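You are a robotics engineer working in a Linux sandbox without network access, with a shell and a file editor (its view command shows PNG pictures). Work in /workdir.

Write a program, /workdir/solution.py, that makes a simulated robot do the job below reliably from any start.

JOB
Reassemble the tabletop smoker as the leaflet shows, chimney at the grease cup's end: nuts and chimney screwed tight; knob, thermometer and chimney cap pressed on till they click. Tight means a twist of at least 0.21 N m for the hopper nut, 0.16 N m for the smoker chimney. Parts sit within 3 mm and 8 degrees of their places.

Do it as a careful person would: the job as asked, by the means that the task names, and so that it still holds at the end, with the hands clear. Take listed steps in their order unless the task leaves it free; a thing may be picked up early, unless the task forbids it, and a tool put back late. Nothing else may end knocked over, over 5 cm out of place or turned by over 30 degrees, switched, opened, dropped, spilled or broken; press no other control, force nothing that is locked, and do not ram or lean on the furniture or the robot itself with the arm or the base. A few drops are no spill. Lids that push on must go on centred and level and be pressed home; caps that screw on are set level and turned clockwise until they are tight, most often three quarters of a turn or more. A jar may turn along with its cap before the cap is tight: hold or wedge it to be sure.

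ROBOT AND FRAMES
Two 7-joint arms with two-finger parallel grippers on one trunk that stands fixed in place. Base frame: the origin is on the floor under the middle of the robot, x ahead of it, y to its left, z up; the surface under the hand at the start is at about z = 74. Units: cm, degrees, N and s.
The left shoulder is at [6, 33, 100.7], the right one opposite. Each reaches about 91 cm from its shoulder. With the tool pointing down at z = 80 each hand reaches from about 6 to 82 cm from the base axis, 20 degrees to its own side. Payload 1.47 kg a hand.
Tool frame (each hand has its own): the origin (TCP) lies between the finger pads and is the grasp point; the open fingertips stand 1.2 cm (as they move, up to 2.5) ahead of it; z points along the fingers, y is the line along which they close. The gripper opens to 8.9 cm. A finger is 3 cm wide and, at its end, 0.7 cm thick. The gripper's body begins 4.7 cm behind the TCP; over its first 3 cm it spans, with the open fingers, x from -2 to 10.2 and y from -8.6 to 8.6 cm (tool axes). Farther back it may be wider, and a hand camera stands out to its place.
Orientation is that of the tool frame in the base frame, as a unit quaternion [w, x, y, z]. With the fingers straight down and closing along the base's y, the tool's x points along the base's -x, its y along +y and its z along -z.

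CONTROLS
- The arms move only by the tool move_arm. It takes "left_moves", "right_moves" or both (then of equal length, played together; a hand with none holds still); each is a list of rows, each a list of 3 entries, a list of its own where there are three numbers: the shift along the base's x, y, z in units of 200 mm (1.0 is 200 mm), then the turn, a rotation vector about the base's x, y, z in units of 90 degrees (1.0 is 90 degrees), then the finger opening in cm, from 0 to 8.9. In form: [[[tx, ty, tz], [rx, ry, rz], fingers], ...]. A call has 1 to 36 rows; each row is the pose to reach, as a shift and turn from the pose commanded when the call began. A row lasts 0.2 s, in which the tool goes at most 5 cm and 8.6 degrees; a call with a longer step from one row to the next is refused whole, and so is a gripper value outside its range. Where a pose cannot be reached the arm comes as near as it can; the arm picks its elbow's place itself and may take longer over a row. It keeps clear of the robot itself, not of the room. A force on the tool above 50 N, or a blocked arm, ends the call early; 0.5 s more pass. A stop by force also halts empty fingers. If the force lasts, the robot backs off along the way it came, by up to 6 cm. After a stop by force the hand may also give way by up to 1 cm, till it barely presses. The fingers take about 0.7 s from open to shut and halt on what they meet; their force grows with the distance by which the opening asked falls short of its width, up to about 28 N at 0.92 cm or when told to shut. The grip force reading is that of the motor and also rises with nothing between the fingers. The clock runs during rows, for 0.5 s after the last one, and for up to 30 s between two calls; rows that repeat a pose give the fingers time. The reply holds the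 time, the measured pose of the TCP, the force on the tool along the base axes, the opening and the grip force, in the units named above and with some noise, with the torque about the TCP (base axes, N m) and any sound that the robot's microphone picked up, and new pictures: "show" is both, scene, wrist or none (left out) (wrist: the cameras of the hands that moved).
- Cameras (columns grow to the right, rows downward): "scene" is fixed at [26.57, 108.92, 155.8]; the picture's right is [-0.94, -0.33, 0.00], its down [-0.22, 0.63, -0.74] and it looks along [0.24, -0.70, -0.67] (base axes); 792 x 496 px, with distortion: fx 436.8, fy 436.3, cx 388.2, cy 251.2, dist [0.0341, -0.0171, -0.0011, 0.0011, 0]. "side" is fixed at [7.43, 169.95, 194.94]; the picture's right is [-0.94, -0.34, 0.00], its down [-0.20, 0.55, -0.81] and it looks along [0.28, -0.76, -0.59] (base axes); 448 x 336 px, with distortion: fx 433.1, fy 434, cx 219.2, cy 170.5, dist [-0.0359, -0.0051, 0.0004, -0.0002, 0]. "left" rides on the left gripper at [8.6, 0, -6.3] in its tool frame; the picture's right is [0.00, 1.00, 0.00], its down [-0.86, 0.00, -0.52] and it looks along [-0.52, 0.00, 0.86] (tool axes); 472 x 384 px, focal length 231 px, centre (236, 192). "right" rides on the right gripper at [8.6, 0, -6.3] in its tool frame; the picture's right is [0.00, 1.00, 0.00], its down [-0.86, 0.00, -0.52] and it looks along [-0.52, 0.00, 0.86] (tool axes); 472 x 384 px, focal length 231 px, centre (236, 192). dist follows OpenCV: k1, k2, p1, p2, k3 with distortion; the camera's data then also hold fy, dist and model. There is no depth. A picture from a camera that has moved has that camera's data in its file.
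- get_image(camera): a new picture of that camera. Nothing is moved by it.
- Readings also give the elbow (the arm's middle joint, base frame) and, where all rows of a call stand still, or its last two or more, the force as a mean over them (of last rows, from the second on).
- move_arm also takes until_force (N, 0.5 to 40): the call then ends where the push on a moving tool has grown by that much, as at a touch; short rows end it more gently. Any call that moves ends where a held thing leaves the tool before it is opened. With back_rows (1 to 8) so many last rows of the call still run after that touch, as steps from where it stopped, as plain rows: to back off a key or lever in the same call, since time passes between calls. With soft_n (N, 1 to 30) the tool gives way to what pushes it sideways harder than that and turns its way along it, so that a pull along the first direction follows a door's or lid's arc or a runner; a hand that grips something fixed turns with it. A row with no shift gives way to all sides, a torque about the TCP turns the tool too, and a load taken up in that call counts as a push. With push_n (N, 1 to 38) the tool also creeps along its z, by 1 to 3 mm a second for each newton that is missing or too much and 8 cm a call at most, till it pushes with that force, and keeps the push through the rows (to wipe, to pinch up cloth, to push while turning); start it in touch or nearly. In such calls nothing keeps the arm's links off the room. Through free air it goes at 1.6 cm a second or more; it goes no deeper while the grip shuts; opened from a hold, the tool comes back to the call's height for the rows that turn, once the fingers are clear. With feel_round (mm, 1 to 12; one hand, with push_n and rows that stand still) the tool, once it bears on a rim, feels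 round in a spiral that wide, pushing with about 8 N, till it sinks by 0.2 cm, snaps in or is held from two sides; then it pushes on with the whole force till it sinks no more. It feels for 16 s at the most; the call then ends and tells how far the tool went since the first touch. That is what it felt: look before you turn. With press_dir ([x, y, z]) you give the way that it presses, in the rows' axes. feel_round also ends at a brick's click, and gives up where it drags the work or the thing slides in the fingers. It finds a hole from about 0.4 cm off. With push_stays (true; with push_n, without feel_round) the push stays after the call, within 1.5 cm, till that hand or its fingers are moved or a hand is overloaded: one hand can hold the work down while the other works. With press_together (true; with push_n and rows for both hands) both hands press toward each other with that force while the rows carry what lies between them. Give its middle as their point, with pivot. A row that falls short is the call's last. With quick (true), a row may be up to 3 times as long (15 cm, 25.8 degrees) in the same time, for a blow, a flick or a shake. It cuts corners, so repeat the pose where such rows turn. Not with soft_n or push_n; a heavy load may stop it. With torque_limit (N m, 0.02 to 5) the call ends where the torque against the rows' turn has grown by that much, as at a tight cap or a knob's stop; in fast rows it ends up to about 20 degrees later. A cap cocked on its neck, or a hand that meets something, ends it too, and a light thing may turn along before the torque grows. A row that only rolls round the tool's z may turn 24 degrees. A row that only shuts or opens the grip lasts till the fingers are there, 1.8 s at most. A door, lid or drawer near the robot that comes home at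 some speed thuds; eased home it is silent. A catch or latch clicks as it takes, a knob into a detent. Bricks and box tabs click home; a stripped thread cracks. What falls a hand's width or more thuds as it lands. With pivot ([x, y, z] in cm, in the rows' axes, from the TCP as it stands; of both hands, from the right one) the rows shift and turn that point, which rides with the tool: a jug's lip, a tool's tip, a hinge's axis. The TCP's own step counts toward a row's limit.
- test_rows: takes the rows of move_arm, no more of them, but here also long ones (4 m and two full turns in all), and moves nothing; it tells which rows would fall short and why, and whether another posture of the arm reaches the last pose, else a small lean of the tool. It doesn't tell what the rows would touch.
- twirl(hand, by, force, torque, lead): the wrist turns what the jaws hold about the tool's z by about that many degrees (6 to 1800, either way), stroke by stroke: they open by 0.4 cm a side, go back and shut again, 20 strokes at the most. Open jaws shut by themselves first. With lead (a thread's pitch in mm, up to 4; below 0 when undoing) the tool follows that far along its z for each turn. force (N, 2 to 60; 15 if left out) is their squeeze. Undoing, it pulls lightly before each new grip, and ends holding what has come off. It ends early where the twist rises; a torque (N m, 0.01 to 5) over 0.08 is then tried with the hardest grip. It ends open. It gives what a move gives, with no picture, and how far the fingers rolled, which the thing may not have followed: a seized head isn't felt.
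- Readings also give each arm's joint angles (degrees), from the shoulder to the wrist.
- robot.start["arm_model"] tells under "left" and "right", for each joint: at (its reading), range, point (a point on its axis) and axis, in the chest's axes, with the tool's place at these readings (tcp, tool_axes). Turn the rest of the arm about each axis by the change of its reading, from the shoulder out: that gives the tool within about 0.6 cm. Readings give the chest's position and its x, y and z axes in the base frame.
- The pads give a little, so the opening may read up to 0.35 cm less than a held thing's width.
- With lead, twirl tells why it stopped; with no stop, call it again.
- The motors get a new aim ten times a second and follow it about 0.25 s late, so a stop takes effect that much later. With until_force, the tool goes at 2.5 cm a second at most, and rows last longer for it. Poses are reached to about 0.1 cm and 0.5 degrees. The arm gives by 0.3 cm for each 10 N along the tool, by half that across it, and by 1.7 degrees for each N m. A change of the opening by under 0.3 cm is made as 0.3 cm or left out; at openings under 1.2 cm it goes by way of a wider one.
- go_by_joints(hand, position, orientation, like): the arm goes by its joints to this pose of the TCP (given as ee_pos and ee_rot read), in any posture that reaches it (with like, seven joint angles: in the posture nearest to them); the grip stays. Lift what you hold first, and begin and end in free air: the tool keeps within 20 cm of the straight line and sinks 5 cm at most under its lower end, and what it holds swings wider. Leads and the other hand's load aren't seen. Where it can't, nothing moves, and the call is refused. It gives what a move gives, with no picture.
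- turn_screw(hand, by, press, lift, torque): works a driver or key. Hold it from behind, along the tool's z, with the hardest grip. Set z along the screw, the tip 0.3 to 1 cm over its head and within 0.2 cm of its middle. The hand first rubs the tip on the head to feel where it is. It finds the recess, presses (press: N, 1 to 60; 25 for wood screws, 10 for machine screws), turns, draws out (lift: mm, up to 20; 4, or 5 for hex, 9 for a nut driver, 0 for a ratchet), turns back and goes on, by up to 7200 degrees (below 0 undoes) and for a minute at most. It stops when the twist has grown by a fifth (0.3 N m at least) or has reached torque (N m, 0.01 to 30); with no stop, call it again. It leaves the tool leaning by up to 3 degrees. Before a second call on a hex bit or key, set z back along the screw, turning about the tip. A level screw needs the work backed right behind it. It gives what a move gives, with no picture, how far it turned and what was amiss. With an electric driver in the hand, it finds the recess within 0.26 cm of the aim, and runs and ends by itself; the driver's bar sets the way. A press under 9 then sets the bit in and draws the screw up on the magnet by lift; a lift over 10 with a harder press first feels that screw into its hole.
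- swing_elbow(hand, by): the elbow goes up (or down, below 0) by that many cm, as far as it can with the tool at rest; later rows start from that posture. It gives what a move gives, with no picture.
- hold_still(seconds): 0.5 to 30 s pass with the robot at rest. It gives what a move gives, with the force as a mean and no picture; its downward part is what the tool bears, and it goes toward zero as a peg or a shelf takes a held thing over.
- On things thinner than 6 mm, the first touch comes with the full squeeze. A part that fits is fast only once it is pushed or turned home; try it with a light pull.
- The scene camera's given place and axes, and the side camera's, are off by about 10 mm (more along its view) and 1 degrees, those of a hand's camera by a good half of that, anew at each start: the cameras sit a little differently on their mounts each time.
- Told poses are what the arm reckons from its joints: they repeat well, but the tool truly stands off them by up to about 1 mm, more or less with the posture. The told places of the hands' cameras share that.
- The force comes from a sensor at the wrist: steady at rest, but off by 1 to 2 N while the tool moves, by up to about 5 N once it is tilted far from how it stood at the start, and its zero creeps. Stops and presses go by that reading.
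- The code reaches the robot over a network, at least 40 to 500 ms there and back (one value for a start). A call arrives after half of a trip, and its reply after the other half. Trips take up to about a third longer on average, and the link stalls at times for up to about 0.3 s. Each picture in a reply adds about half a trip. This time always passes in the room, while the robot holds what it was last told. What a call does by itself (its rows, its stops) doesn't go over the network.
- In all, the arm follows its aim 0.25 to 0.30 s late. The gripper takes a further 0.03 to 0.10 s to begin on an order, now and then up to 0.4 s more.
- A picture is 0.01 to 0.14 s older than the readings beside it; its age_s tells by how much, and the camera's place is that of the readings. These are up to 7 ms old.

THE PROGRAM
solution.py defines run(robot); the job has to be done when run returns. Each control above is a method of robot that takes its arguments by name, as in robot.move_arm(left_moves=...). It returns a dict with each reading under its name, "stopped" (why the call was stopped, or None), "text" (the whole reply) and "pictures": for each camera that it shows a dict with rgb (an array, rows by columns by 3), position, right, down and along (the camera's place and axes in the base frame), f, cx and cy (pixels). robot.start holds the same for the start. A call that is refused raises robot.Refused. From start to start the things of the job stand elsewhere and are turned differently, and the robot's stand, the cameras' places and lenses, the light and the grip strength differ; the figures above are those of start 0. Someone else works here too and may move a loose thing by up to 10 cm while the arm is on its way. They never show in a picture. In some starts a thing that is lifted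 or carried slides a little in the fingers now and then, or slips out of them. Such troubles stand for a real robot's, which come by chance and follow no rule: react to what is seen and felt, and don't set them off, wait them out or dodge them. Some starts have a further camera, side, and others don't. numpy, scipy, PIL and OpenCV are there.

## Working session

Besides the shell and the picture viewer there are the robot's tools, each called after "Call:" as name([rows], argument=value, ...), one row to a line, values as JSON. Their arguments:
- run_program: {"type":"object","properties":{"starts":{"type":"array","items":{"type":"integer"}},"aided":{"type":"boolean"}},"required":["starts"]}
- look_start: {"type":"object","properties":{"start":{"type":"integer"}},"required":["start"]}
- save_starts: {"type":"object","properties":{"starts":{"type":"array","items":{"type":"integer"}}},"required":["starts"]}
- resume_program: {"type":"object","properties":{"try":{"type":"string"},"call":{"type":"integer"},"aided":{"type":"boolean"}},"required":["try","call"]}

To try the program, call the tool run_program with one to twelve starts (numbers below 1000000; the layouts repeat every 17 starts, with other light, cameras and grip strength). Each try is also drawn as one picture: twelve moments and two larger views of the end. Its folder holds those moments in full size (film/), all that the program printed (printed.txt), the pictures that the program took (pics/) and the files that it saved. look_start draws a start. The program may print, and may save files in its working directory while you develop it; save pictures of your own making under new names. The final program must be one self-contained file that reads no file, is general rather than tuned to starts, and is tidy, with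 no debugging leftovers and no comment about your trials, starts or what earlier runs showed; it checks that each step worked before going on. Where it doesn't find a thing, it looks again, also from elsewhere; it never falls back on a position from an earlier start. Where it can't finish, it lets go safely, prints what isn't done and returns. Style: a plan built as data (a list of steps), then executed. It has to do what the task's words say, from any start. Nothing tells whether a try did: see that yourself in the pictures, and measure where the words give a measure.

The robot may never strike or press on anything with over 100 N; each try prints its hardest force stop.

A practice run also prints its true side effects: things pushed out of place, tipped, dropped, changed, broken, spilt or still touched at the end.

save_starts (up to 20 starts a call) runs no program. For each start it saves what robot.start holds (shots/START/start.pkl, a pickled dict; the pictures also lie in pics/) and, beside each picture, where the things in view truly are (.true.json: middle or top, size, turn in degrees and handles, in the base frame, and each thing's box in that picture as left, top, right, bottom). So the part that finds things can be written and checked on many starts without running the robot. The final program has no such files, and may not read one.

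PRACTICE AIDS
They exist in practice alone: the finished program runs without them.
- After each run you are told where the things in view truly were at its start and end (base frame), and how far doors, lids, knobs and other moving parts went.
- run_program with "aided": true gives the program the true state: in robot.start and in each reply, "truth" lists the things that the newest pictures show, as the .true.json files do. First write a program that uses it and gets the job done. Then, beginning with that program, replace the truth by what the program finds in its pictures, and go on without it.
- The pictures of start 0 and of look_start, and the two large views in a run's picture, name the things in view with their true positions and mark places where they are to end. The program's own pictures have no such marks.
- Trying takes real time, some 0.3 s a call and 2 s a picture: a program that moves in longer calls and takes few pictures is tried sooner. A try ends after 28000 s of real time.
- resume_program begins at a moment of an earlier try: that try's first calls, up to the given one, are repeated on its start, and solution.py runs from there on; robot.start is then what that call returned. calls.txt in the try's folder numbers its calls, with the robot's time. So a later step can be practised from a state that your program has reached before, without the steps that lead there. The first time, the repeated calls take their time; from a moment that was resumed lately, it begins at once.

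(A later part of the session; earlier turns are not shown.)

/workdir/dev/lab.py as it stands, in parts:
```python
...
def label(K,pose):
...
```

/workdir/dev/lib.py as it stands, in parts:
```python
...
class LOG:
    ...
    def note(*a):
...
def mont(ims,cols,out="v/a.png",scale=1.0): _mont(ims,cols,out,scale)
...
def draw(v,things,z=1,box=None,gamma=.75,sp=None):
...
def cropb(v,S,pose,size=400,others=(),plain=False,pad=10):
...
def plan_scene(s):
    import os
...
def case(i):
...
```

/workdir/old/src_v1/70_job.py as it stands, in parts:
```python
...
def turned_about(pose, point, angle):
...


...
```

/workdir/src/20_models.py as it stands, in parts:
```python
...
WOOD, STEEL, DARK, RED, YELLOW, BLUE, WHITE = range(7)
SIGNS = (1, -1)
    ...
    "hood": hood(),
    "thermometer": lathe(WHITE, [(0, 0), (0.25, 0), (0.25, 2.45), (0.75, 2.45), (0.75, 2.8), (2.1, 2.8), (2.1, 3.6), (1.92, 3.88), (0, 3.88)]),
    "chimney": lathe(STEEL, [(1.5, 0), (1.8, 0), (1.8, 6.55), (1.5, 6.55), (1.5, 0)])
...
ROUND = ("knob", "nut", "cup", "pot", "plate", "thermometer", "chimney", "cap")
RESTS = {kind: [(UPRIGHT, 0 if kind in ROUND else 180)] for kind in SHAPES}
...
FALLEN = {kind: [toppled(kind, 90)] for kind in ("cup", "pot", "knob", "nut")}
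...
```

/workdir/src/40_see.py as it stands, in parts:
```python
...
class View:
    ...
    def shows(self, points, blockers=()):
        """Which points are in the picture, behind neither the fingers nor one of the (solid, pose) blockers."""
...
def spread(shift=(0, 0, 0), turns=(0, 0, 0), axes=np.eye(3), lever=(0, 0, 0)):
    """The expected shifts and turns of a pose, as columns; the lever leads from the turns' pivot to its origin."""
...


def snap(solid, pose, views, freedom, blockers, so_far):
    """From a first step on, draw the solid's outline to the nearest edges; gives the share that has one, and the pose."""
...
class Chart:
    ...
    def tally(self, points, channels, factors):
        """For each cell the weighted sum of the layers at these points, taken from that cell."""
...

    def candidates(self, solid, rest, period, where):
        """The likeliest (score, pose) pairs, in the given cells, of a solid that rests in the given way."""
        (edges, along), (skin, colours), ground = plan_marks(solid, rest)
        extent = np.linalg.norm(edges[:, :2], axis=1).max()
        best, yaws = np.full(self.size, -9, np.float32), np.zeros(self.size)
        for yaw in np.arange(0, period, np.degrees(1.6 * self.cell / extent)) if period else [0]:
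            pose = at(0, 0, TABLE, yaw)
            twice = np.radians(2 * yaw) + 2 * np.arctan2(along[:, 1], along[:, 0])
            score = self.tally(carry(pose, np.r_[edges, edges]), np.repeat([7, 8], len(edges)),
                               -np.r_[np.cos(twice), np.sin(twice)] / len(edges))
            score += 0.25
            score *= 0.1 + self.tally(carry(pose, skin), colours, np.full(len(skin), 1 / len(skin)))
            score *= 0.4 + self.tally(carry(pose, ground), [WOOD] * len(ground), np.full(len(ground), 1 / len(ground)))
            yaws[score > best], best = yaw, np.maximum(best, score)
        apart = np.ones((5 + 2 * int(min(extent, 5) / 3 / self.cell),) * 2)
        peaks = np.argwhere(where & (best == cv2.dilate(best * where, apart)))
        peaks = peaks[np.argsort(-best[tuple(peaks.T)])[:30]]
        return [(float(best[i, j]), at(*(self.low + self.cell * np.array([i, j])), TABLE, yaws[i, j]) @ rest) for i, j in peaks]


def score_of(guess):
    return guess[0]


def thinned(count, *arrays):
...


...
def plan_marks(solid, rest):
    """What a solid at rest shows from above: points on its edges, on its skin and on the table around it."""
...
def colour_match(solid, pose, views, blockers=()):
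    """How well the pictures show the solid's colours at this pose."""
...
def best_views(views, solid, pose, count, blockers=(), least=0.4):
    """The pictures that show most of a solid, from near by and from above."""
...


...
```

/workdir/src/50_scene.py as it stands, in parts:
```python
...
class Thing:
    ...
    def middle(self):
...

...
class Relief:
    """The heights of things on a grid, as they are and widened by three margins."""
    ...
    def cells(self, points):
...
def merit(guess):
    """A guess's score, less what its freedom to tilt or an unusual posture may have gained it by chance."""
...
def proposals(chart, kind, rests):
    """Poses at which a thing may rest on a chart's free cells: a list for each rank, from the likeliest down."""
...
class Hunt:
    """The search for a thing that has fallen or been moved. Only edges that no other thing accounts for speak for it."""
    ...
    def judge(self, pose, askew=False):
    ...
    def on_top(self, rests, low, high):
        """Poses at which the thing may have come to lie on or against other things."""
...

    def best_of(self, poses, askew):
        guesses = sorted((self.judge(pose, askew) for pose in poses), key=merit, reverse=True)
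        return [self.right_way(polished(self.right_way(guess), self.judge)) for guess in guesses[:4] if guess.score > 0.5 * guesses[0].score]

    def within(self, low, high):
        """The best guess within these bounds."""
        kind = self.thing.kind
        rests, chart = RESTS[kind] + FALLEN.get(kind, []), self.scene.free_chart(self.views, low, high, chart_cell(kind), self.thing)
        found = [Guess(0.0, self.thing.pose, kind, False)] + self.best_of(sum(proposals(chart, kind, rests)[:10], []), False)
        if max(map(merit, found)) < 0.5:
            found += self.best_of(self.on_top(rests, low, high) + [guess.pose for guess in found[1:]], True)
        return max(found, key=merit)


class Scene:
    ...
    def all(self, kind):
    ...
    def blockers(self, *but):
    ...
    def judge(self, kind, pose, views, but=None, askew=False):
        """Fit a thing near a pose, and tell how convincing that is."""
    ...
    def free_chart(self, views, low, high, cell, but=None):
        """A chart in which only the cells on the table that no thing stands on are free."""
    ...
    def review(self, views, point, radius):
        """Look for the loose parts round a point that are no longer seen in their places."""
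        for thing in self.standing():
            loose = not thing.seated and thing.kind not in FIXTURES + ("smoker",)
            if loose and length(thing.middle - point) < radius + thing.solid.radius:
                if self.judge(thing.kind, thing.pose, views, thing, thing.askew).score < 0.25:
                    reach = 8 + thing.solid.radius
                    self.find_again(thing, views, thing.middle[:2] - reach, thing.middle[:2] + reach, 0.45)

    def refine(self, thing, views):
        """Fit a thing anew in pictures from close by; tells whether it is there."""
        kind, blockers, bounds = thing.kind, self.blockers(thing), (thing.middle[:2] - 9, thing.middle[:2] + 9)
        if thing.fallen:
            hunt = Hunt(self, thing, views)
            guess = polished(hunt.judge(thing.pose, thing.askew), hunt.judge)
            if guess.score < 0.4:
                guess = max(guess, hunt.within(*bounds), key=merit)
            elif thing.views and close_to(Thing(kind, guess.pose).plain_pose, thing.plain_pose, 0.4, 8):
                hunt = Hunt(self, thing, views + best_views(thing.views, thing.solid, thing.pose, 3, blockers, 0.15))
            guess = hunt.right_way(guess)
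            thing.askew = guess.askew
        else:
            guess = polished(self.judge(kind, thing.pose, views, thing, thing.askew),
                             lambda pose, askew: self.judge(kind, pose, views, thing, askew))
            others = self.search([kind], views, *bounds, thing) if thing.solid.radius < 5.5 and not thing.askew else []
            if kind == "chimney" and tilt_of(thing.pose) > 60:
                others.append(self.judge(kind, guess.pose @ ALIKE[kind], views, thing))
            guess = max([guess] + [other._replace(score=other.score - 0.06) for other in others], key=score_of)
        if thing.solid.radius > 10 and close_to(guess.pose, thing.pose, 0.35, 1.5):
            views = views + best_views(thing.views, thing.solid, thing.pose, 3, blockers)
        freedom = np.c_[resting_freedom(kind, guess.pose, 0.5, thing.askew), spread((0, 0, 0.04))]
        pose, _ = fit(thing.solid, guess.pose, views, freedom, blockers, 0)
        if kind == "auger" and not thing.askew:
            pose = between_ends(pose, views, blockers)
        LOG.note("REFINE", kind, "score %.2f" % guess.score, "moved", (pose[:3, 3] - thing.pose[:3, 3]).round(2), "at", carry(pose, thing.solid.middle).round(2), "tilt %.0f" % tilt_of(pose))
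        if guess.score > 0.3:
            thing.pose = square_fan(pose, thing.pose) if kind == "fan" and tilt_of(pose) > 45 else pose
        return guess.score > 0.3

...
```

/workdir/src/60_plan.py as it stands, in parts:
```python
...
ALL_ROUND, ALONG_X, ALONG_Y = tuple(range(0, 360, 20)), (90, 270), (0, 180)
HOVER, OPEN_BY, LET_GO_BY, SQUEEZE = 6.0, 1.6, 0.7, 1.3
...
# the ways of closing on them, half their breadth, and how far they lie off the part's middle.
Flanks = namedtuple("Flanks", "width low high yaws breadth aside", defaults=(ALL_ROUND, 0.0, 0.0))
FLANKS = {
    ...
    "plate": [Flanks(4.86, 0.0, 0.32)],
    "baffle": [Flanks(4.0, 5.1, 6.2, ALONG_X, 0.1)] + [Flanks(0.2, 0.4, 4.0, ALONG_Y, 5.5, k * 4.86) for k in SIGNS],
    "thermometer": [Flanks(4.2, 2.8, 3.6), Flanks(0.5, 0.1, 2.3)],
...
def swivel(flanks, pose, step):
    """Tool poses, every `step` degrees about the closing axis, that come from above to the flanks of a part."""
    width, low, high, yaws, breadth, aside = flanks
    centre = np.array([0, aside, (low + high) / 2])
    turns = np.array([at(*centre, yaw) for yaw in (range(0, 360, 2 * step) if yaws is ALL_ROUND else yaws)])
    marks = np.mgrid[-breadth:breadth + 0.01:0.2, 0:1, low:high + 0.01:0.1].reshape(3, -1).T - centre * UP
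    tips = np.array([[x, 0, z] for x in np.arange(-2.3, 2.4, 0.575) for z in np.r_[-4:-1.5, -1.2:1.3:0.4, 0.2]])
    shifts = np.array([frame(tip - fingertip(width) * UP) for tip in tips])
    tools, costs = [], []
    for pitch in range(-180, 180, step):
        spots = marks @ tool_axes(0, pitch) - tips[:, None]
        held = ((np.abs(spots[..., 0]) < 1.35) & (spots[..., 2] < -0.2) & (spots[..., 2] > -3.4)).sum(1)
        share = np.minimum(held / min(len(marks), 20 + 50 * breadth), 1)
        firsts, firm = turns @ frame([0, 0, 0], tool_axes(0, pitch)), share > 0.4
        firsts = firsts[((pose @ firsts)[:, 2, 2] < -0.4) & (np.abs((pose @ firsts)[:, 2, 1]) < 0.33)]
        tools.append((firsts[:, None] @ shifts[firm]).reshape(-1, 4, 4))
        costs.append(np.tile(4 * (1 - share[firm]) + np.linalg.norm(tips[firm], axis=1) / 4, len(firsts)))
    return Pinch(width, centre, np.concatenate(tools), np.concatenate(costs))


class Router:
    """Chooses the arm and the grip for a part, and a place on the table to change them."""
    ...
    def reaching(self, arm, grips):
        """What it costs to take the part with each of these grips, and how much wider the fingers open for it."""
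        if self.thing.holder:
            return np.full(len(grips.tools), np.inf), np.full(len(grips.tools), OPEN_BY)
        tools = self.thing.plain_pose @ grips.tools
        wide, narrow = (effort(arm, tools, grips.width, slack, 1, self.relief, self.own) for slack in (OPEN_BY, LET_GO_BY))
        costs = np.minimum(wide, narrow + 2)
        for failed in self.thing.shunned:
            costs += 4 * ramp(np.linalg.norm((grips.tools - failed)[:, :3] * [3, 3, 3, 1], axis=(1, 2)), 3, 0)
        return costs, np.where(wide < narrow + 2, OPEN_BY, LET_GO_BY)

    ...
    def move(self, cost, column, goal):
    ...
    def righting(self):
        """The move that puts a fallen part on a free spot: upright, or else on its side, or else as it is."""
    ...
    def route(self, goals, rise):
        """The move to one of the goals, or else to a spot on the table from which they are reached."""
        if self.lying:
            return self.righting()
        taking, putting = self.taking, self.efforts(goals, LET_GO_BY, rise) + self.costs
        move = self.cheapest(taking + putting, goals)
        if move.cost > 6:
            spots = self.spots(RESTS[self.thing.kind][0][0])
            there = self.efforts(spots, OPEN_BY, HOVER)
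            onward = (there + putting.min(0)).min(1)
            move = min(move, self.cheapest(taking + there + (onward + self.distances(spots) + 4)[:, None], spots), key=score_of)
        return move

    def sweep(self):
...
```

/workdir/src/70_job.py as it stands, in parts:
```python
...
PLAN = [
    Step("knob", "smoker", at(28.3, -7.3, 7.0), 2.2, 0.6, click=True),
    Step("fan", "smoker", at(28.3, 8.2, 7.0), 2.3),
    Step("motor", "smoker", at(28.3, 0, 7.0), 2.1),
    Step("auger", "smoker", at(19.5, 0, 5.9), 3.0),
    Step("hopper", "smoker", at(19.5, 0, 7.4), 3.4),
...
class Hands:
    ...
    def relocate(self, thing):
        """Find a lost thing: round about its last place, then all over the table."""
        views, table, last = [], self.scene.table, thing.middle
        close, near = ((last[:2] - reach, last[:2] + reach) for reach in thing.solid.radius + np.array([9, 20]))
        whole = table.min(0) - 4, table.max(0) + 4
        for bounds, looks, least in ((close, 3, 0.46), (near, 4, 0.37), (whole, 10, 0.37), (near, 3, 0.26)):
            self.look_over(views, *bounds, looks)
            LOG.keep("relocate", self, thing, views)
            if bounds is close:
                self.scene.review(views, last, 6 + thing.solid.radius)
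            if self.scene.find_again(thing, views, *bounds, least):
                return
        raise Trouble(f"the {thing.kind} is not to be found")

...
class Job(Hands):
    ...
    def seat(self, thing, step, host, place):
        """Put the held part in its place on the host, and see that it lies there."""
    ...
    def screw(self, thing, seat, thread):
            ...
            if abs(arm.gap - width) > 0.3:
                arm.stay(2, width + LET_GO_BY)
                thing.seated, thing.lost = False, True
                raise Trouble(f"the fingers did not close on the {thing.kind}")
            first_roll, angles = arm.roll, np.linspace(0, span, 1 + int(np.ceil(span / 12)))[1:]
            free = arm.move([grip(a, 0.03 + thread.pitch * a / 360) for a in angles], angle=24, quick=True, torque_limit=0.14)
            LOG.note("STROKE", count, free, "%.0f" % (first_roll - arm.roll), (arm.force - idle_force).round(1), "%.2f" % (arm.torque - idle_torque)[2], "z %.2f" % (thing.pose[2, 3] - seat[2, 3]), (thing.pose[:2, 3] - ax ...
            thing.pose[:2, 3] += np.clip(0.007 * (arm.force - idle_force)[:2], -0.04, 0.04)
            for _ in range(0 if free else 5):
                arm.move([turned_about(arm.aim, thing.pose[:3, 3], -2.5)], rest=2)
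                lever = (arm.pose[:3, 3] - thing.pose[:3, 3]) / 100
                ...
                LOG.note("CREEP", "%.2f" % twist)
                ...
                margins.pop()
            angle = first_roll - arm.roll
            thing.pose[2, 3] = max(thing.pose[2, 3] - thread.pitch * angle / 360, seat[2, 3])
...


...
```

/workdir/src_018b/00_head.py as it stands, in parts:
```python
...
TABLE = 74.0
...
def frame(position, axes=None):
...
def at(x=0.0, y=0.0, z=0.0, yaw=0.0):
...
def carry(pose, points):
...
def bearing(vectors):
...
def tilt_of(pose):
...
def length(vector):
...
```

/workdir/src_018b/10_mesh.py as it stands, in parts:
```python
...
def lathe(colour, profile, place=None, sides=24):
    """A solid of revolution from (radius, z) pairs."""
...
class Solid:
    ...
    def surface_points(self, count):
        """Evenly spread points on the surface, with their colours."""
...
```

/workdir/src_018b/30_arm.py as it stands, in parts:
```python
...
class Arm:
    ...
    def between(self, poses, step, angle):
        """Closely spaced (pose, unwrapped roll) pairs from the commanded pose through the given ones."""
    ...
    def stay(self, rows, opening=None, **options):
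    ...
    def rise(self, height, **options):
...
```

View /workdir/v/a.png

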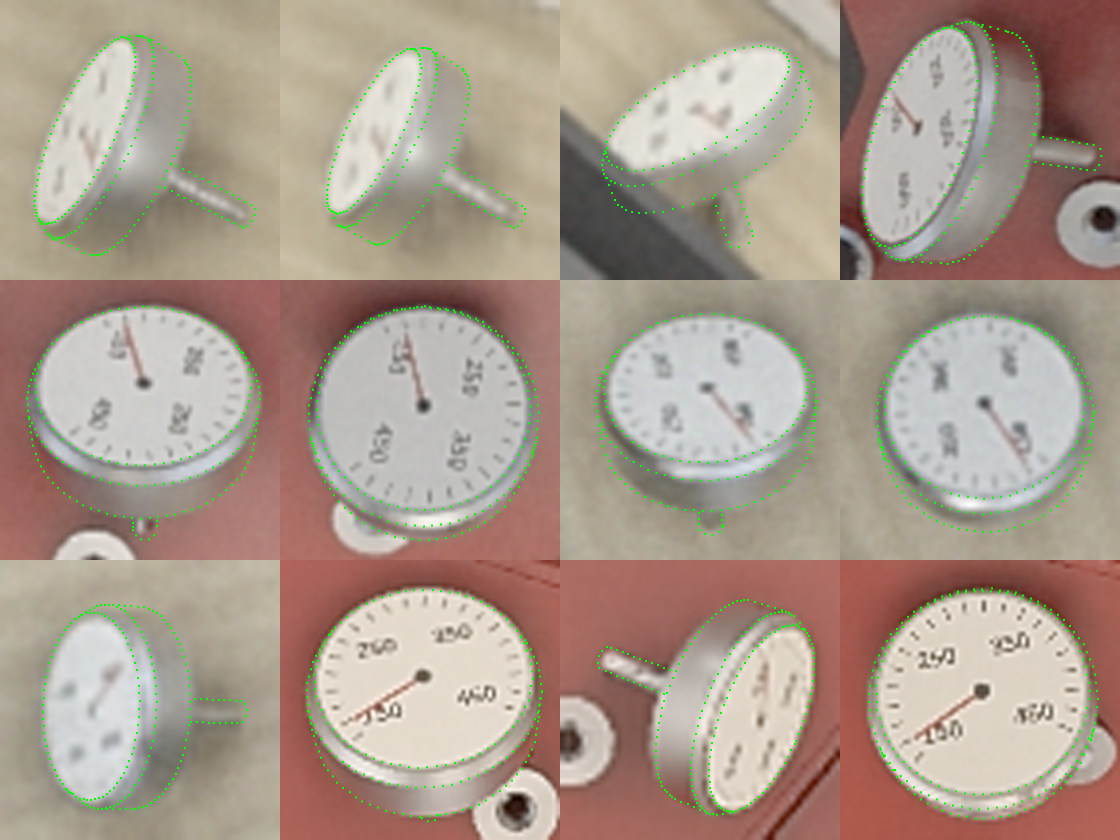

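```bash
cd /workdir && cat > dev/t3.py <<'E'
from dev.lab import *
for i in (80,21,28,46,14,52):
    K=case(i); th=K.thing; th.lost=True; S=th.solid; p=np.array(K.true[0]); sc=K.scene; out=[]
    for k,v in enumerate(K.views[:7]+sum(K.takes[:1],[])):
        if v.shows(carry(frame(p-S.middle),S.probes),sc.blockers(th)).mean()>.7 and length(v.eye-p)<50:
            ch=sc.free_chart([v],p[:2]-6,p[:2]+6,0.3,th); H=Hunt(sc,th,[v])
            gs=[H.judge(q) for r in proposals(ch,th.kind,FALLEN[th.kind])[:3] for q in r]
            if gs: g=max(gs,key=score_of); out.append((k,round(g.score,2),carry(g.pose,S.middle)[:2].round(1).tolist(),round(bearing(g.pose[:3,2]))))
    print(i,th.kind,p,out)
E
python -m dev.t3; grep -n 'TRUTH.*cup' runs/018_start64/log.txt | head; grep -n 'TRUTH.*cup' runs/018_start58/log.txt | head -8
```

```text
80 cup [37.1 26.5 76.2] [(0, 0.27, [36.7, 26.7], 1), (1, 0.2, [37.7, 26.9], 179), (2, 0.28, [37.8, 26.1], 180)]
21 cup [53.5 33.8 76.2] [(0, 0.41, [53.4, 33.8], -170), (1, 0.48, [53.4, 33.8], -170), (2, 0.09, [51.7, 33.9], -81), (3, 0.27, [53.2, 34.7], -168), (5, 0.35, [53.3, 33.7], 9), (7, 0.2, [53.8, 32.9], -83), (8, 0.27, [53.2, 33.5], 99)]
28 cup [49.8 16.3 76.2] [(0, 0.45, [49.8, 16.3], 0), (1, 0.33, [49.3, 15.9], 89), (2, 0.47, [49.9, 16.3], -1), (3, 0.22, [50.2, 15.2], 89), (4, 0.47, [49.9, 16.3], 180)]
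46 cup [43.   2.9 76.2] [(0, 0.42, [43.0, 2.9], -179), (1, 0.27, [43.1, 3.8], -8)]
14 knob [43.1  5.1 75.5] [(0, 0.33, [43.0, 5.2], 61), (1, 0.37, [42.9, 5.2], 60), (2, 0.43, [43.0, 5.1], 59), (4, 0.34, [43.4, 5.0], 62), (6, 0.2, [43.1, 5.8], -18), (7, 0.23, [42.6, 5.2], -133), (8, 0.15, [43.5, 5.7], 167)]
52 knob [ 56.4 -41.5  75.5] [(0, 0.42, [56.3, -41.5], -162), (1, 0.21, [56.5, -41.4], -3), (2, 0.46, [56.4, -41.6], -160), (3, 0.31, [56.3, -41.2], -178), (4, 0.17, [56.3, -40.5], 16), (6, 0.36, [56.4, -41.7], 31), (7, 0.22, [56.8, -41.8], -7), (8, 0.52, [56.3, -41.5], -159)]
728:# TRUTH ('cup', [37.1, 26.5, 76.2], 1.0, 90)
712:# TRUTH ('cup', [43.0, 2.9, 76.2], 92.0, 90)
```

```bash
cd /workdir && cat > dev/t3.py <<'E'
from dev.lab import *
ims=[]
for i,b,ks in ((80,1,(0,1,2)),(21,-170,(0,1,7,8)),(46,180,(0,)),(14,60,(0,2,7,8))):
    K=case(i); th=K.thing; S=th.solid; p=np.array(K.true[0]); V=K.views[:7]+sum(K.takes[:1],[])
    pose=at(p[0],p[1],74,b)@FALLEN[th.kind][0][0]
    for k in ks: ims.append(cv2.resize(cropb(V[k],S,pose,280,pad=8),(280,280))); print(i,k,[round(x,2) for x in (snap(S,pose,[V[k]],spread((.01,.01,0)),(),np.zeros(2))[0],colour_match(S,pose,[V[k]]))])
mont(ims,4)
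E
python -m dev.t3 | tr '\n' ' '
```

```text
80 0 [0.2, 0.7] 80 1 [0.17, 0.64] 80 2 [0.35, 0.78] 21 0 [0.47, 0.64] 21 1 [0.54, 0.77] 21 7 [0.32, 0.67] 21 8 [0.46, 0.69] 46 0 [0.56, 0.64] 14 0 [0.34, 0.71] 14 2 [0.45, 0.84] 14 7 [0.26, 0.68] 14 8 [0.33, 0.67] 
```

View /workdir/v/a.png

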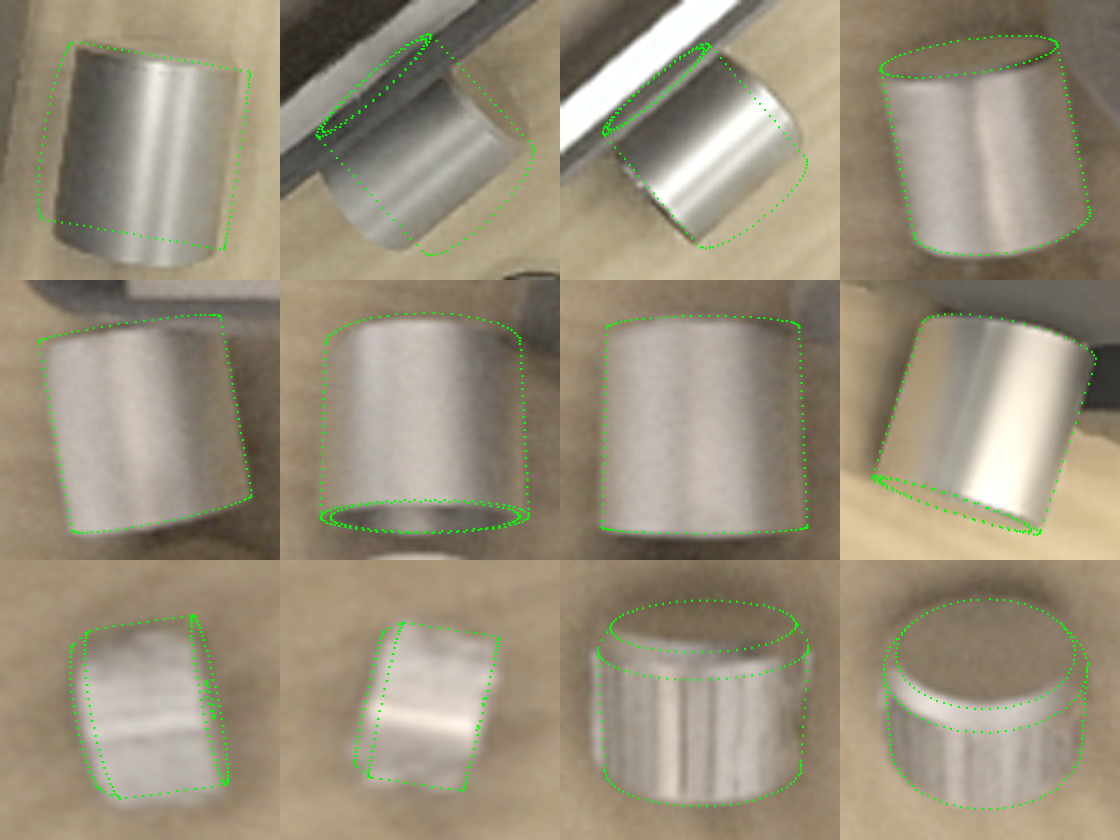

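```bash
cd /workdir && python - <<'E'
from tools.ed import *
between('40_see.py','    def candidates(self','def score_of(','''    def candidates(self, solid, rest, period, where):
        """The likeliest (score, pose) pairs, in the given cells, of a solid that rests in the given way."""
        (edges, along), (skin, colours), ground = plan_marks(solid, rest)
        extent, found = np.linalg.norm(edges[:, :2], axis=1).max(), []
        apart = np.ones((5 + 2 * int(min(extent, 5) / 3 / self.cell),) * 2)
        headings = np.arange(0, period, np.degrees(1.6 * self.cell / extent)) if period else [0]
        for sector in np.array_split(headings, 4 if period == 360 else 1):
            best, yaws = np.full(self.size, -9, np.float32), np.zeros(self.size)
            for yaw in sector:
                pose = at(0, 0, TABLE, yaw)
                twice = np.radians(2 * yaw) + 2 * np.arctan2(along[:, 1], along[:, 0])
                score = 0.25 + self.tally(carry(pose, np.r_[edges, edges]), np.repeat([7, 8], len(edges)),
                                          -np.r_[np.cos(twice), np.sin(twice)] / len(edges))
                score *= 0.1 + self.tally(carry(pose, skin), colours, np.full(len(skin), 1 / len(skin)))
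                score *= 0.4 + self.tally(carry(pose, ground), [WOOD] * len(ground), np.full(len(ground), 1 / len(ground)))
                yaws[score > best], best = yaw, np.maximum(best, score)
            peaks = np.argwhere(where & (best == cv2.dilate(best * where, apart)))
            for i, j in peaks[np.argsort(-best[tuple(peaks.T)])[:30]]:
                found.append((float(best[i, j]), at(*(self.low + self.cell * np.array([i, j])), TABLE, yaws[i, j]) @ rest))
        return sorted(found, key=score_of, reverse=True)[:30]


''')
sub('20_models.py','''    "thermometer": lathe(WHITE, [(0, 0), (0.25, 0), (0.25, 2.45), (0.75, 2.45), (0.75, 2.8), (2.1, 2.8), (2.1, 3.6), (1.92, 3.88), (0, 3.88)]),''',
'''    "thermometer": lathe(STEEL, [(0, 0), (0.23, 0), (0.23, 2.45), (0.75, 2.45), (0.75, 2.8), (2.0, 2.8), (2.1, 3.6), (1.92, 3.88)])
    + lathe(WHITE, [(2.1, 3.59), (1.92, 3.88), (0, 3.88)]),''')
sub('50_scene.py','''    def best_of(self, poses, askew):''','''    def tumbled(self):
        """Poses in which the thing may have settled on whatever lies under its last place."""
        thing, dice, count = self.thing, np.random.default_rng(0), 300
        body = (np.r_[thing.solid.surface_points(300)[0], thinned(200, thing.solid.vertices)[0]] - thing.solid.probes.mean(0)).T

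        def heights(turns, places):
            points = (turns.as_matrix() @ body).transpose(0, 2, 1)
            return (self.relief.maps[Relief.CLOSE][self.relief.cells(points[..., :2] + places[:, None])] - points[..., 2]).max(1)

        turns = Rotation.from_rotvec(dice.laplace(0, 0.25, (count, 3))) * Rotation.from_matrix(thing.pose[:3, :3])
        places = thing.middle[:2] + dice.normal(0, 3.5, (count, 2))
        for size in np.geomspace(0.2, 0.015, 60):
            tips, shifts = dice.normal(0, (size, size, 0), (count, 3)), dice.normal(0, 5 * size, (count, 2))
            gain = heights(turns, places) - heights(Rotation.from_rotvec(tips) * turns, places + shifts)
            downhill = (gain > 0.4 * np.linalg.norm(shifts, axis=1))[:, None]
            turns, places = Rotation.from_rotvec(tips * downhill) * turns, places + shifts * downhill
        poses = [frame([*place, z], axes) @ frame(-thing.solid.probes.mean(0))
                 for place, z, axes in zip(places, heights(turns, places), turns.as_matrix())]
        views = best_views(self.views, thing.solid, thing.pose, 4, (), 0.15)
        return sorted(poses, key=lambda pose: colour_match(thing.solid, pose, views, self.blockers))[-24:]

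    def best_of(self, poses, askew):''')
sub('50_scene.py','''        if max(map(merit, found)) < 0.5:
            found += self.best_of(self.on_top(rests, low, high) + [guess.pose for guess in found[1:]], True)
''','''        if max(map(merit, found)) < 0.47:
            found += self.best_of(self.on_top(rests, low, high) + [guess.pose for guess in found[1:]], True)
        if max(map(merit, found)) < 0.42 and self.thing.solid.radius > 4.5:
            found += self.best_of(self.tumbled(), True)
''')
sub('50_scene.py','''sum(proposals(chart, kind, rests)[:10], [])''','''sum(proposals(chart, kind, rests)[:12], [])''')
sub('50_scene.py','''            if guess.score < 0.4:
                guess = max(guess, hunt.within(*bounds), key=merit)
            elif thing.views''','''            if merit(guess) < 0.47:
                guess = max(guess, hunt.within(*bounds), key=merit)
            if thing.views''')
sub('50_scene.py','thing.middle[:2] + reach, 0.45)','thing.middle[:2] + reach, 0.4)')
E
cat > dev/t3.py <<'E'
from dev.lab import *
import sys
ims=[]
for i,n in ((58,3),(95,2),(74,3),(24,3)):
    t=time.time(); K=case(i); th=K.thing; th.lost=True; S=th.solid; vs=K.views[:n]; H=Hunt(K.scene,th,vs)
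    P=H.tumbled(); t1=time.time(); gs=H.best_of(P,True); g=max(gs,key=score_of)
    print(i,th.kind,th.middle.round(1),[round(tilt_of(p)) for p in P],[(round(g.score,2),carry(g.pose,S.middle).round(1).tolist(),round(tilt_of(g.pose))) for g in gs],'%.0f %.0f'%(t1-t,time.time()-t1),K.true)
    for v in (vs+vs)[:3]: ims.append(draw(v,[(S,g.pose)],0.8))
mont(ims,3)
E
python -m dev.t3
```

```text
58 hood [62.7 18.  79.5] [4, 13, 12, 12, 28, 11, 30, 5, 11, 20, 27, 33, 1, 64, 24, 74, 10, 65, 34, 14, 8, 77, 12, 12] [(0.14, [64.9, 13.6, 94.8], 15), (0.12, [64.3, 16.7, 92.8], 4), (0.1, [65.1, 12.3, 94.3], 17), (0.1, [68.3, 19.0, 92.1], 18)] 2 20 ([81.8, 25.2, 79.5], -102.0, 0)
95 hopper [ 64.9 -15.6  78.4] [33, 28, 38, 29, 37, 37, 25, 41, 36, 10, 48, 38, 23, 44, 49, 23, 43, 47, 54, 52, 50, 50, 38, 37] [(0.43, [65.8, -19.3, 86.9], 54), (0.42, [65.8, -19.3, 87.0], 54), (0.43, [65.8, -19.3, 86.9], 54), (0.43, [65.8, -19.3, 86.9], 54)] 1 33 ([67.0, -33.2, 79.5], 82.0, 90)
74 grate [69.  17.5 75.3] [14, 8, 16, 6, 6, 11, 12, 3, 145, 4, 3, 14, 5, 6, 1, 5, 10, 5, 12, 84, 3, 3, 10, 2] [(0.68, [69.7, 18.1, 88.4], 12), (0.68, [69.7, 18.1, 88.4], 12), (0.68, [69.7, 18.1, 88.4], 12), (0.69, [69.8, 18.1, 88.4], 12)] 1 57 ([69.7, 18.1, 88.2], -97.0, 12)
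24 hood [92.9 52.4 79.6] [0, 1, 0, 0, 0, 1, 0, 1, 0, 0, 1, 1, 0, 0, 0, 1, 1, 1, 0, 0, 1, 1, 1, 1] [(0.46, [94.0, 52.6, 79.5], 0), (0.46, [94.0, 52.6, 79.5], 0), (0.46, [94.0, 52.6, 79.6], 0), (0.46, [94.0, 52.6, 79.5], 0)] 1 11 ([94.1, 52.6, 79.5], -163.0, 0)
```

View /workdir/v/a.png

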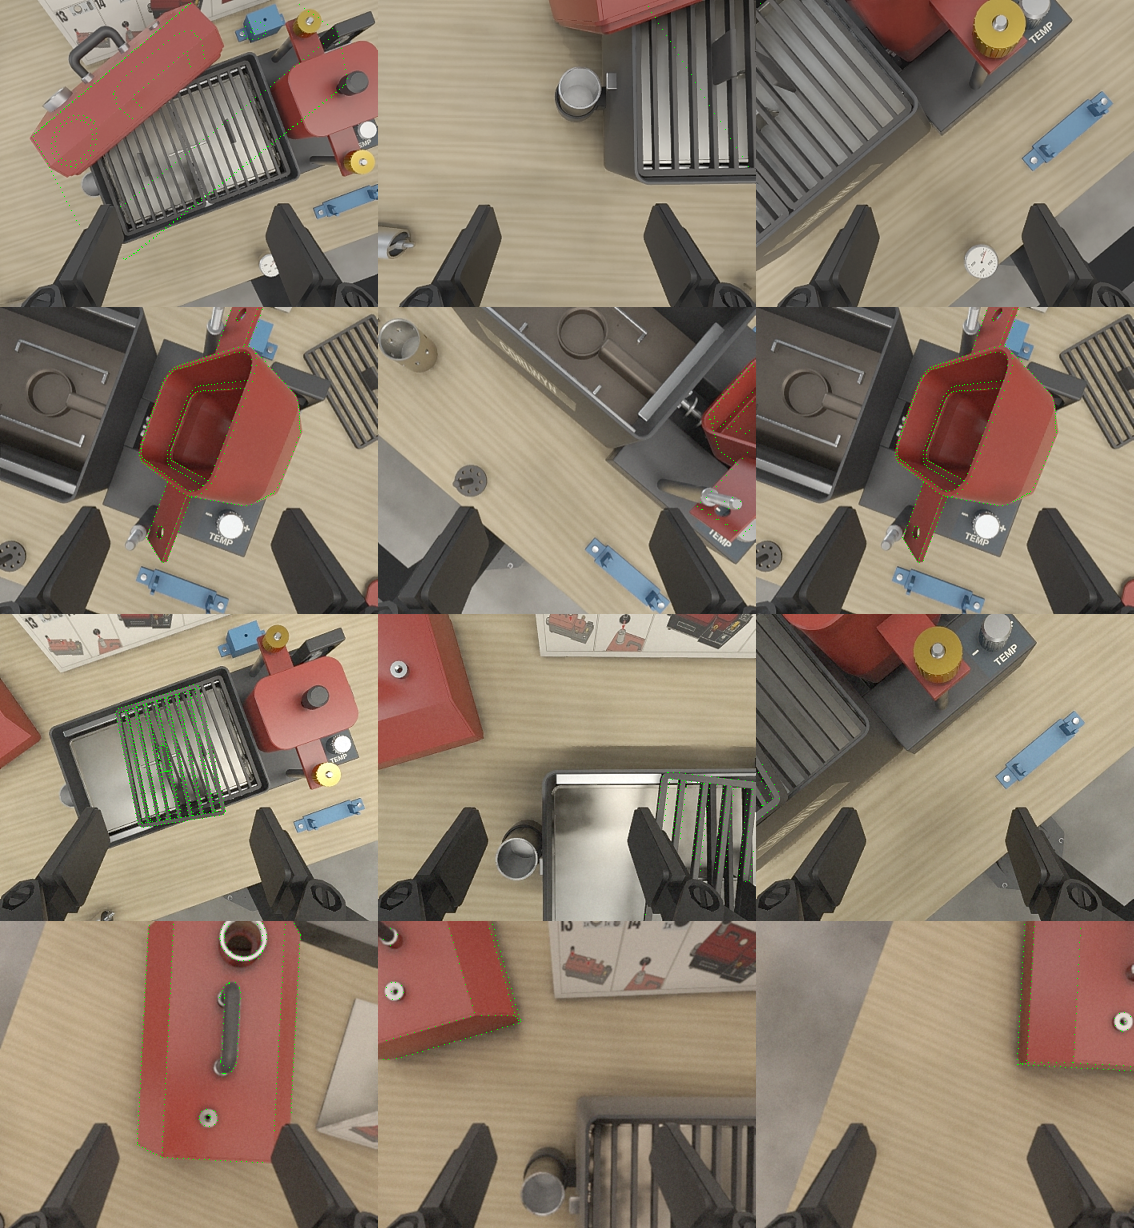

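```bash
cd /workdir && python tools/seg.py 018 thermometer 51 55 | cut -c1-170 | head -70; grep -n -B3 'fingers met something on their way down to the thermometer' runs/018_start51/log.txt | cut -c1-380 | head -12
```

```text
== 51
take left tilt 20 cost 8.0
REFINE score 0.49 moved [-0.07 -0.01 -0.] at [78.4 11.69 75.95] tilt 0
gap 4.11 of 4.20
DROP row 11/12 [60.5 10.2 97.9] smoker [60. 19.]
TROUBLE the slipped out of the fingers
FIND [0.2, [63.8, 12.1, 93.6], 12, T, 0.45, [60.1, 9.9, 93.7], 57, T]
FIND [0.25, [60.3, 28.4, 91.1], 9, T, 0.46, [60. , 9.9, 93.6], 57, T]
FIND [0.24, [82.2, 33.2, 74.2], 57, F, 0.26, [85.7, 12.9, 74.7], 60, T, 0.3, [86. , 9.6, 74.1], 23, T]
FIND [0.25, [60.5, 28.8, 92.4], 14, T, 0.46, [60. , 9.9, 93.6], 57, T]
take left tilt 1 cost 8.0
REFINE score 0.51 moved [-0.13 -0.03 0.04] at [61.15 10.95 94.69] tilt 59
TROUBLE the fingers met something on their way down to the
FIND [0.25, [64.8, 14.1, 95.4], 71, T, 0.54, [60. , 9.9, 93.3], 57, T]
FIND [0.24, [49.6, -8.2, 80.6], 58, T, 0.51, [60. , 10. , 93.7], 57, T]
take left tilt 11 cost 10.5
REFINE score 0.42 moved [-0.03 -0.18 -0.04] at [61.21 10.87 94.67] tilt 57
TROUBLE the fingers met something on their way down to the
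FIND [0.22, [62.9, 14.8, 94.8], 66, T, 0.49, [60. , 9.8, 93.8], 58, T]
FIND [0.25, [50.5, -6.3, 80.5], 58, T, 0.48, [60. , 9.9, 93.8], 58, T]
FIND [0.22, [96.2, 34.5, 74.2], 57, F, 0.28, [85.3, 8.5, 73.5], 13, T, 0.31, [90. , 32.2, 81.], 62, T]
FIND [0.27, [60. , 27.6, 91.5], 18, T, 0.48, [60. , 9.9, 93.8], 58, T]
take left tilt 6 cost 11.6
REFINE score 0.51 moved [-0.11 0.03 -0.13] at [61.16 10.95 94.65] tilt 58
TROUBLE the fingers met something on their way down to the
GAVEUP the fingers met something on thei
== 55
take left tilt 8 cost 2.6
REFINE score 0.53 moved [-0.02 0.08 -0.02] at [73.03 6.66 75.89] tilt 0
gap 4.15 of 4.20
DROP row 11/12 [55.8 5.1 97.5] smoker [55. 13.9]
TROUBLE the slipped out of the fingers
FIND [0.24, [62.3, 4.9, 95.5], 91, T, 0.31, [55.8, 5.1, 95.], 87, T]
FIND [0.27, [75.6, 23.6, 74.2], 57, F, 0.26, [44.5, -14.7, 82.], 63, T, 0.25, [70.1, 11.9, 73.8], 56, T]
FIND [0.29, [79.4, 22.3, 74.], 0, F, 0.31, [78.4, 19.4, 74.], 41, T, 0.32, [79. , 22.1, 74.2], 11, T]
FIND [0.26, [75.6, 25.4, 74.2], 57, F, 0.26, [45.4, -16.4, 82.9], 72, T, 0.25, [70.1, 11.9, 73.8], 56, T]
TROUBLE the is not to be found
FIND [0.11, [65.4, -2.4, 90.6], 59, T, 0.11, [61.6, 9.6, 92.1], 63, T]
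FIND [0.41, [70. , 11.7, 74.2], 57, F, 0.27, [44.8, -13.9, 81.3], 49, T, 0.43, [70. , 11.8, 74.1], 58, T]
take left tilt 14 cost 10.5
REFINE score 0.37 moved [0.23 0.35 -0.02] at [71.66 11.33 75.29] tilt 57
gap 4.25 of 4.20
DOWN short 0.08 tilt 66 [52. 43.] part tilt 0
take left tilt 0 cost 0.7
REFINE score 0.27 moved [0.57 -0.84 0.26] at [51.05 42.73 75.28] tilt 57
TROUBLE the is not where it was
FIND [0.38, [52.6, 42.1, 74.2], 57, F, 0.28, [50.5, 42.7, 78.], 178, T, 0.47, [52.6, 42.1, 74.1], 58, T]
FIND [0.37, [52.5, 42.1, 74.2], 57, F, 0.34, [47.1, 44.5, 75.6], 92, T, 0.49, [52.6, 42.1, 74.1], 58, T]
take left tilt 50 cost 3.8
REFINE score 0.51 moved [0.06 -0.05 -0.18] at [51.12 42.63 74.94] tilt 57
gap 4.12 of 4.20
SEAT short 2.56 [-0.4 1.8 0.4]
SEARCH look_again short 2.58 [0.05 0.04]
SEARCH feel_round short 1.30 [-0.04 0.1]
PRESS 30 T 0.79
DONE thermometer 2185.4 1956.6
1551-# REFINE thermometer score 0.51 moved [-0.13 -0.03  0.04] at [61.15 10.95 94.69] tilt 59
1552-1044 [6032] move_arm {'left_moves': 4} time_s: 2431.5 | ee_pos: [62.9, 12.33, 103.19] | wrist_force: [-0.1, 0.8, -0.6] | mean force: [-0.18, 0.83, -0.65] | wrist_torque: [-0.13, -0.02, 0.01] | opening: 5.8 | gripper_force: 0.1 | joint angles: [17.3, 27.4, 3.4, 69.6, -0.8, 83.4, 59.8]
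1553-1045 [6038] move_arm {'left_moves': 14, 'until_force': 7} time_s: 2435.0 | ee_pos: [62.95, 12.35, 98.43] | wrist_force: [1.1, -0.5, -0.7] | wrist_torque: [-0.13, -0.08, -0.02] | opening: 5.76 | gripper_force: 0.0 | joint angles: [17.3, 27.0, 3.3, 77.8, -0.8, 75.4, 59.8] | stopped in row 14 (left hand): the force on the tool changed by as much as was asked; the commanded po
1554:# TROUBLE the fingers met something on their way down to the thermometer
--
1578-# REFINE thermometer score 0.42 moved [-0.03 -0.18 -0.04] at [61.21 10.87 94.67] tilt 57
1579-1065 [6138] move_arm {'left_moves': 4} time_s: 2491.8 | ee_pos: [63.2, 12.54, 103.16] | wrist_force: [-0.2, 0.7, -0.4] | mean force: [-0.13, 0.7, -0.51] | wrist_torque: [-0.12, -0.02, 0.01] | opening: 5.8 | gripper_force: 0.1 | joint angles: [16.2, 35.4, -0.5, 56.5, 9.2, 94.4, -123.7]
1580-1066 [6147] move_arm {'left_moves': 14, 'until_force': 7} time_s: 2495.6 | ee_pos: [63.29, 12.48, 97.74] | wrist_force: [1.8, -0.6, -0.3] | wrist_torque: [-0.13, -0.02, 0.01] | opening: 5.76 | gripper_force: 0.1 | joint angles: [16.2, 33.9, 0.0, 67.6, 9.0, 84.8, -124.9] | stopped in row 14 (left hand): the force on the tool changed by as much as was asked; the commanded po
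1581:# TROUBLE the fingers met something on their way down to the thermometer
--
1629-# REFINE thermometer score 0.51 moved [-0.11  0.03 -0.13] at [61.16 10.95 94.65] tilt 58
1630-1108 [6353] move_arm {'left_moves': 4} time_s: 2619.5 | ee_pos: [63.08, 12.57, 103.28] | wrist_force: [-0.1, 0.5, -0.5] | mean force: [-0.18, 0.51, -0.46] | wrist_torque: [-0.09, -0.02, 0.01] | opening: 5.8 | gripper_force: 0.2 | joint angles: [37.3, 34.9, -33.2, 61.9, 23.2, 92.2, 48.7]
```

```bash
cd /workdir && python - <<'E'
from tools.ed import *
sub('60_plan.py','''        costs = np.minimum(wide, narrow + 2)
''','''        costs = np.minimum(wide, narrow + 2) * (1 + min(len(self.thing.shunned), 2))
''')
sub('60_plan.py','''[:, None], spots), key=score_of)
        return move
''','''[:, None], spots), key=score_of)
        return min(move, self.righting(), key=score_of) if move.cost > 14 and tilt_of(self.thing.plain_pose) > 20 else move
''')
sub('60_plan.py','''ALL_ROUND, 0.0, 0.0))''','''ALL_ROUND, 0.0, (0, 0)))''')
sub('60_plan.py','''5.5, k * 4.86) for k in SIGNS],''','''5.5, (0, k * 4.86)) for k in SIGNS],
    "hopper": [Flanks(0.28, 7.3, 9.0, yaws, 2.5, k * np.array(aside)) for yaws, aside in ((ALONG_X, (5.35, 0)), (ALONG_Y, (0, 4.35))) for k in SIGNS],''')
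sub('60_plan.py','centre = np.array([0, aside, (low + high) / 2])','centre = np.array([*aside, (low + high) / 2])')
sub('50_scene.py','dice.normal(0, 3.5, (count, 2))','dice.laplace(0, 3.5, (count, 2))')
between('70_job.py','            for _ in range(0 if free else 5):','            angle = first_roll - arm.roll','''            most = 0.0
            for _ in range(0 if free else int(min(span + 8 - first_roll + arm.roll, 42) / 3)):
                arm.move([turned_about(arm.aim, thing.pose[:3, 3], -3)], rest=2)
                lever = (arm.pose[:3, 3] - thing.pose[:3, 3]) / 100
                most = max(most, (arm.torque - idle_torque + np.cross(lever, arm.force - idle_force))[2])
                LOG.note("CREEP", "%.2f" % (arm.torque - idle_torque + np.cross(lever, arm.force - idle_force))[2])
                if most > thread.torque + margins[-1]:
                    arm.stay(2, width + LET_GO_BY)
                    arm.rise(2.5, step=0.8)
                    return
            if most > thread.torque / 2 and len(margins) > 1:
                margins.pop()
''')
sub('70_job.py','''((close, 3, 0.46), (near, 4, 0.37), (whole, 10, 0.37), (near, 3, 0.26))''','''((close, 3, 0.42), (near, 4, 0.33), (whole, 10, 0.33), (near, 3, 0.23))''')
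E
cat dev/fall.py | head -50; cat > dev/ev.py <<'E'
from dev.lab import *
import sys
ids=[int(a) for a in sys.argv[2:]] or range(100)
for i in list(ids)[int(sys.argv[1])::2]:
    t=time.time(); K=case(i); th=K.thing; th.lost=True; sc=K.scene; last=th.middle; txt=''
    for n,r,least in ((3,9,.42),(7,20,.33)):
        r+=th.solid.radius; g=Hunt(sc,th,K.views[:n]).within(last[:2]-r,last[:2]+r)
        txt+=' [%.2f %s t%.0f a%d %s]'%(g.score,carry(g.pose,th.solid.middle).round(1),tilt_of(g.pose),g.askew,label(K,g.pose))
        if merit(g)>least or len(K.views)<=n: break
    ok=label(K,g.pose) and merit(g)>least
    if merit(g)>least:
        th.pose,th.askew,th.fallen,th.views,th.lost=g.pose,g.askew,True,K.views[:n],False
        if K.takes and length(K.takes[0][1].tool[:2,3]-th.middle[:2])<8:
            LOG.notes=[]; r=sc.refine(th,K.takes[0]); txt+=' REF %s %s t%.0f %s'%(LOG.notes[-1][2],th.middle.round(1),tilt_of(th.pose),label(K,th.pose)); ok=r and label(K,th.pose)
        arms=plan_scene(34)[1]; step=[s for s in PLAN if s.kind==th.kind][0]; host=sc.all(step.host)[0]
        m=Router(sc,arms,th).route([host.pose@step.seat@at(yaw=a) for a in range(0,360,20 if th.kind in ROUND else RESTS[th.kind][0][1])],step.rise); txt+=' cost %.0f'%m.cost
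        ok=ok and m.cost<12
    print('OK ' if ok else 'XX ',i,K.kind,len(K.views),txt,'%.0fs'%(time.time()-t),'' if ok else K.true,flush=True)
E
export OMP_NUM_THREADS=1 OPENBLAS_NUM_THREADS=1; (python -m dev.ev 0 >/tmp/e0.txt 2>&1 & python -m dev.ev 1 >/tmp/e1.txt 2>&1; wait); cat /tmp/e0.txt /tmp/e1.txt | grep -v '^OK' | sort -k2 -n;  cat /tmp/e0.txt /tmp/e1.txt | grep  '^OK' | wc -l
```

```text
from dev.lib import *
import sys
from scipy.spatial import ConvexHull
def settle(kind,pose):
    S=SOLIDS[kind]; com=S.dust.mean(0); V=S.vertices-com; R=pose[:3,:3].copy()
    h=lambda R:-(V@R[2]).min()
    for st in (2,.5):
        for _ in range(300):
            c=[turn(st*heading(a))@R for a in range(0,360,20)]; b=min(c,key=h)
            if h(b)>h(R)-(2e-3*st if kind in ROUND else 1e-6): break
            R=b
    p=frame([0,0,0],R); return at(*carry(pose,S.middle)[:2],TABLE)@resting(S,p)
def do(s,kinds):
    rng=np.random.default_rng(s)
    sc,arms=plan_scene(s); job=Job.__new__(Job); job.scene=sc; job.arms=arms; parts=job.assign(); sm=sc.all('smoker')[0].pose[:2,3]
    for step,th in zip(PLAN,parts):
        kind=step.kind; host=sc.all(step.host)[0]
        goals=[host.pose@step.seat@at(yaw=a) for a in range(0,360,20 if kind in ROUND else RESTS[kind][0][1])]
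        rests=[r for r,_ in FALLEN.get(kind,[])]+([resting(th.solid,ALIKE[kind])] if kind in('cup','pot','knob','nut','chimney') else [])
        for rest in rests if not kinds or kind in kinds else []:
            rel=Relief(sc.blockers(th))
            for _ in range(999):
                xy=sm+rng.uniform([-22,-42],[18,30]); p=at(*xy,TABLE,rng.uniform(0,360))@rest
                if rel.maps[1][rel.cells(carry(p,th.solid.dust[::20]))].max()<=TABLE: break
            th.pose=p; txt='%d %s %.0f at %s:'%(s,kind,tilt_of(p),(xy-sm).round()); t=time.time()
            for hop in range(6):
                m=Router(sc,arms,th).route(goals,step.rise)
                if np.isinf(m.cost):
                    c,a,tl,sh=Router(sc,arms,th).sweep()
                    if np.isinf(c): txt+=' FAIL-take'; pickle.dump(([(t.kind,t.pose) for t in sc.things],sc.things.index(th),sc.table),open('v/fail_%d_%s.pkl'%(s,kind),'wb')); break
                    txt+=' SWEEP%s%.0f%s'%(a.side[0],length(lean_of(tl)),sh[:2].round()); th.pose=shifted(th.pose,sh-.7*unit(sh)); continue
                t0=length(lean_of(th.plain_pose@m.grip)); c=m.cost
                th.holder,th.pinch,th.grip=m.arm,m.pinch,m.grip
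                m=Router(sc,arms,th).route(goals,step.rise); th.holder=None
                if np.isinf(m.cost): txt+=' FAIL-put'; break
                txt+=' %s%.0f/%.0f(%.0f)'%(m.arm.side[0],t0,length(lean_of(m.goal@m.grip)),c)
                if any(m.goal is g for g in goals): break
                th.pose=settle(kind,m.goal); txt+='>%.0f>%.0f'%(tilt_of(m.goal),tilt_of(th.pose))
            else: txt+=' FAIL-loop'
            print(txt,'%.0fs'%(time.time()-t),flush=True)
        th.pose=goals[0]
for s in sys.argv[1].split(','): do(int(s),sys.argv[2:])
Still running in the background as job /tmp/bash_jobs.1000/5866becb141d (pid 9453).
```

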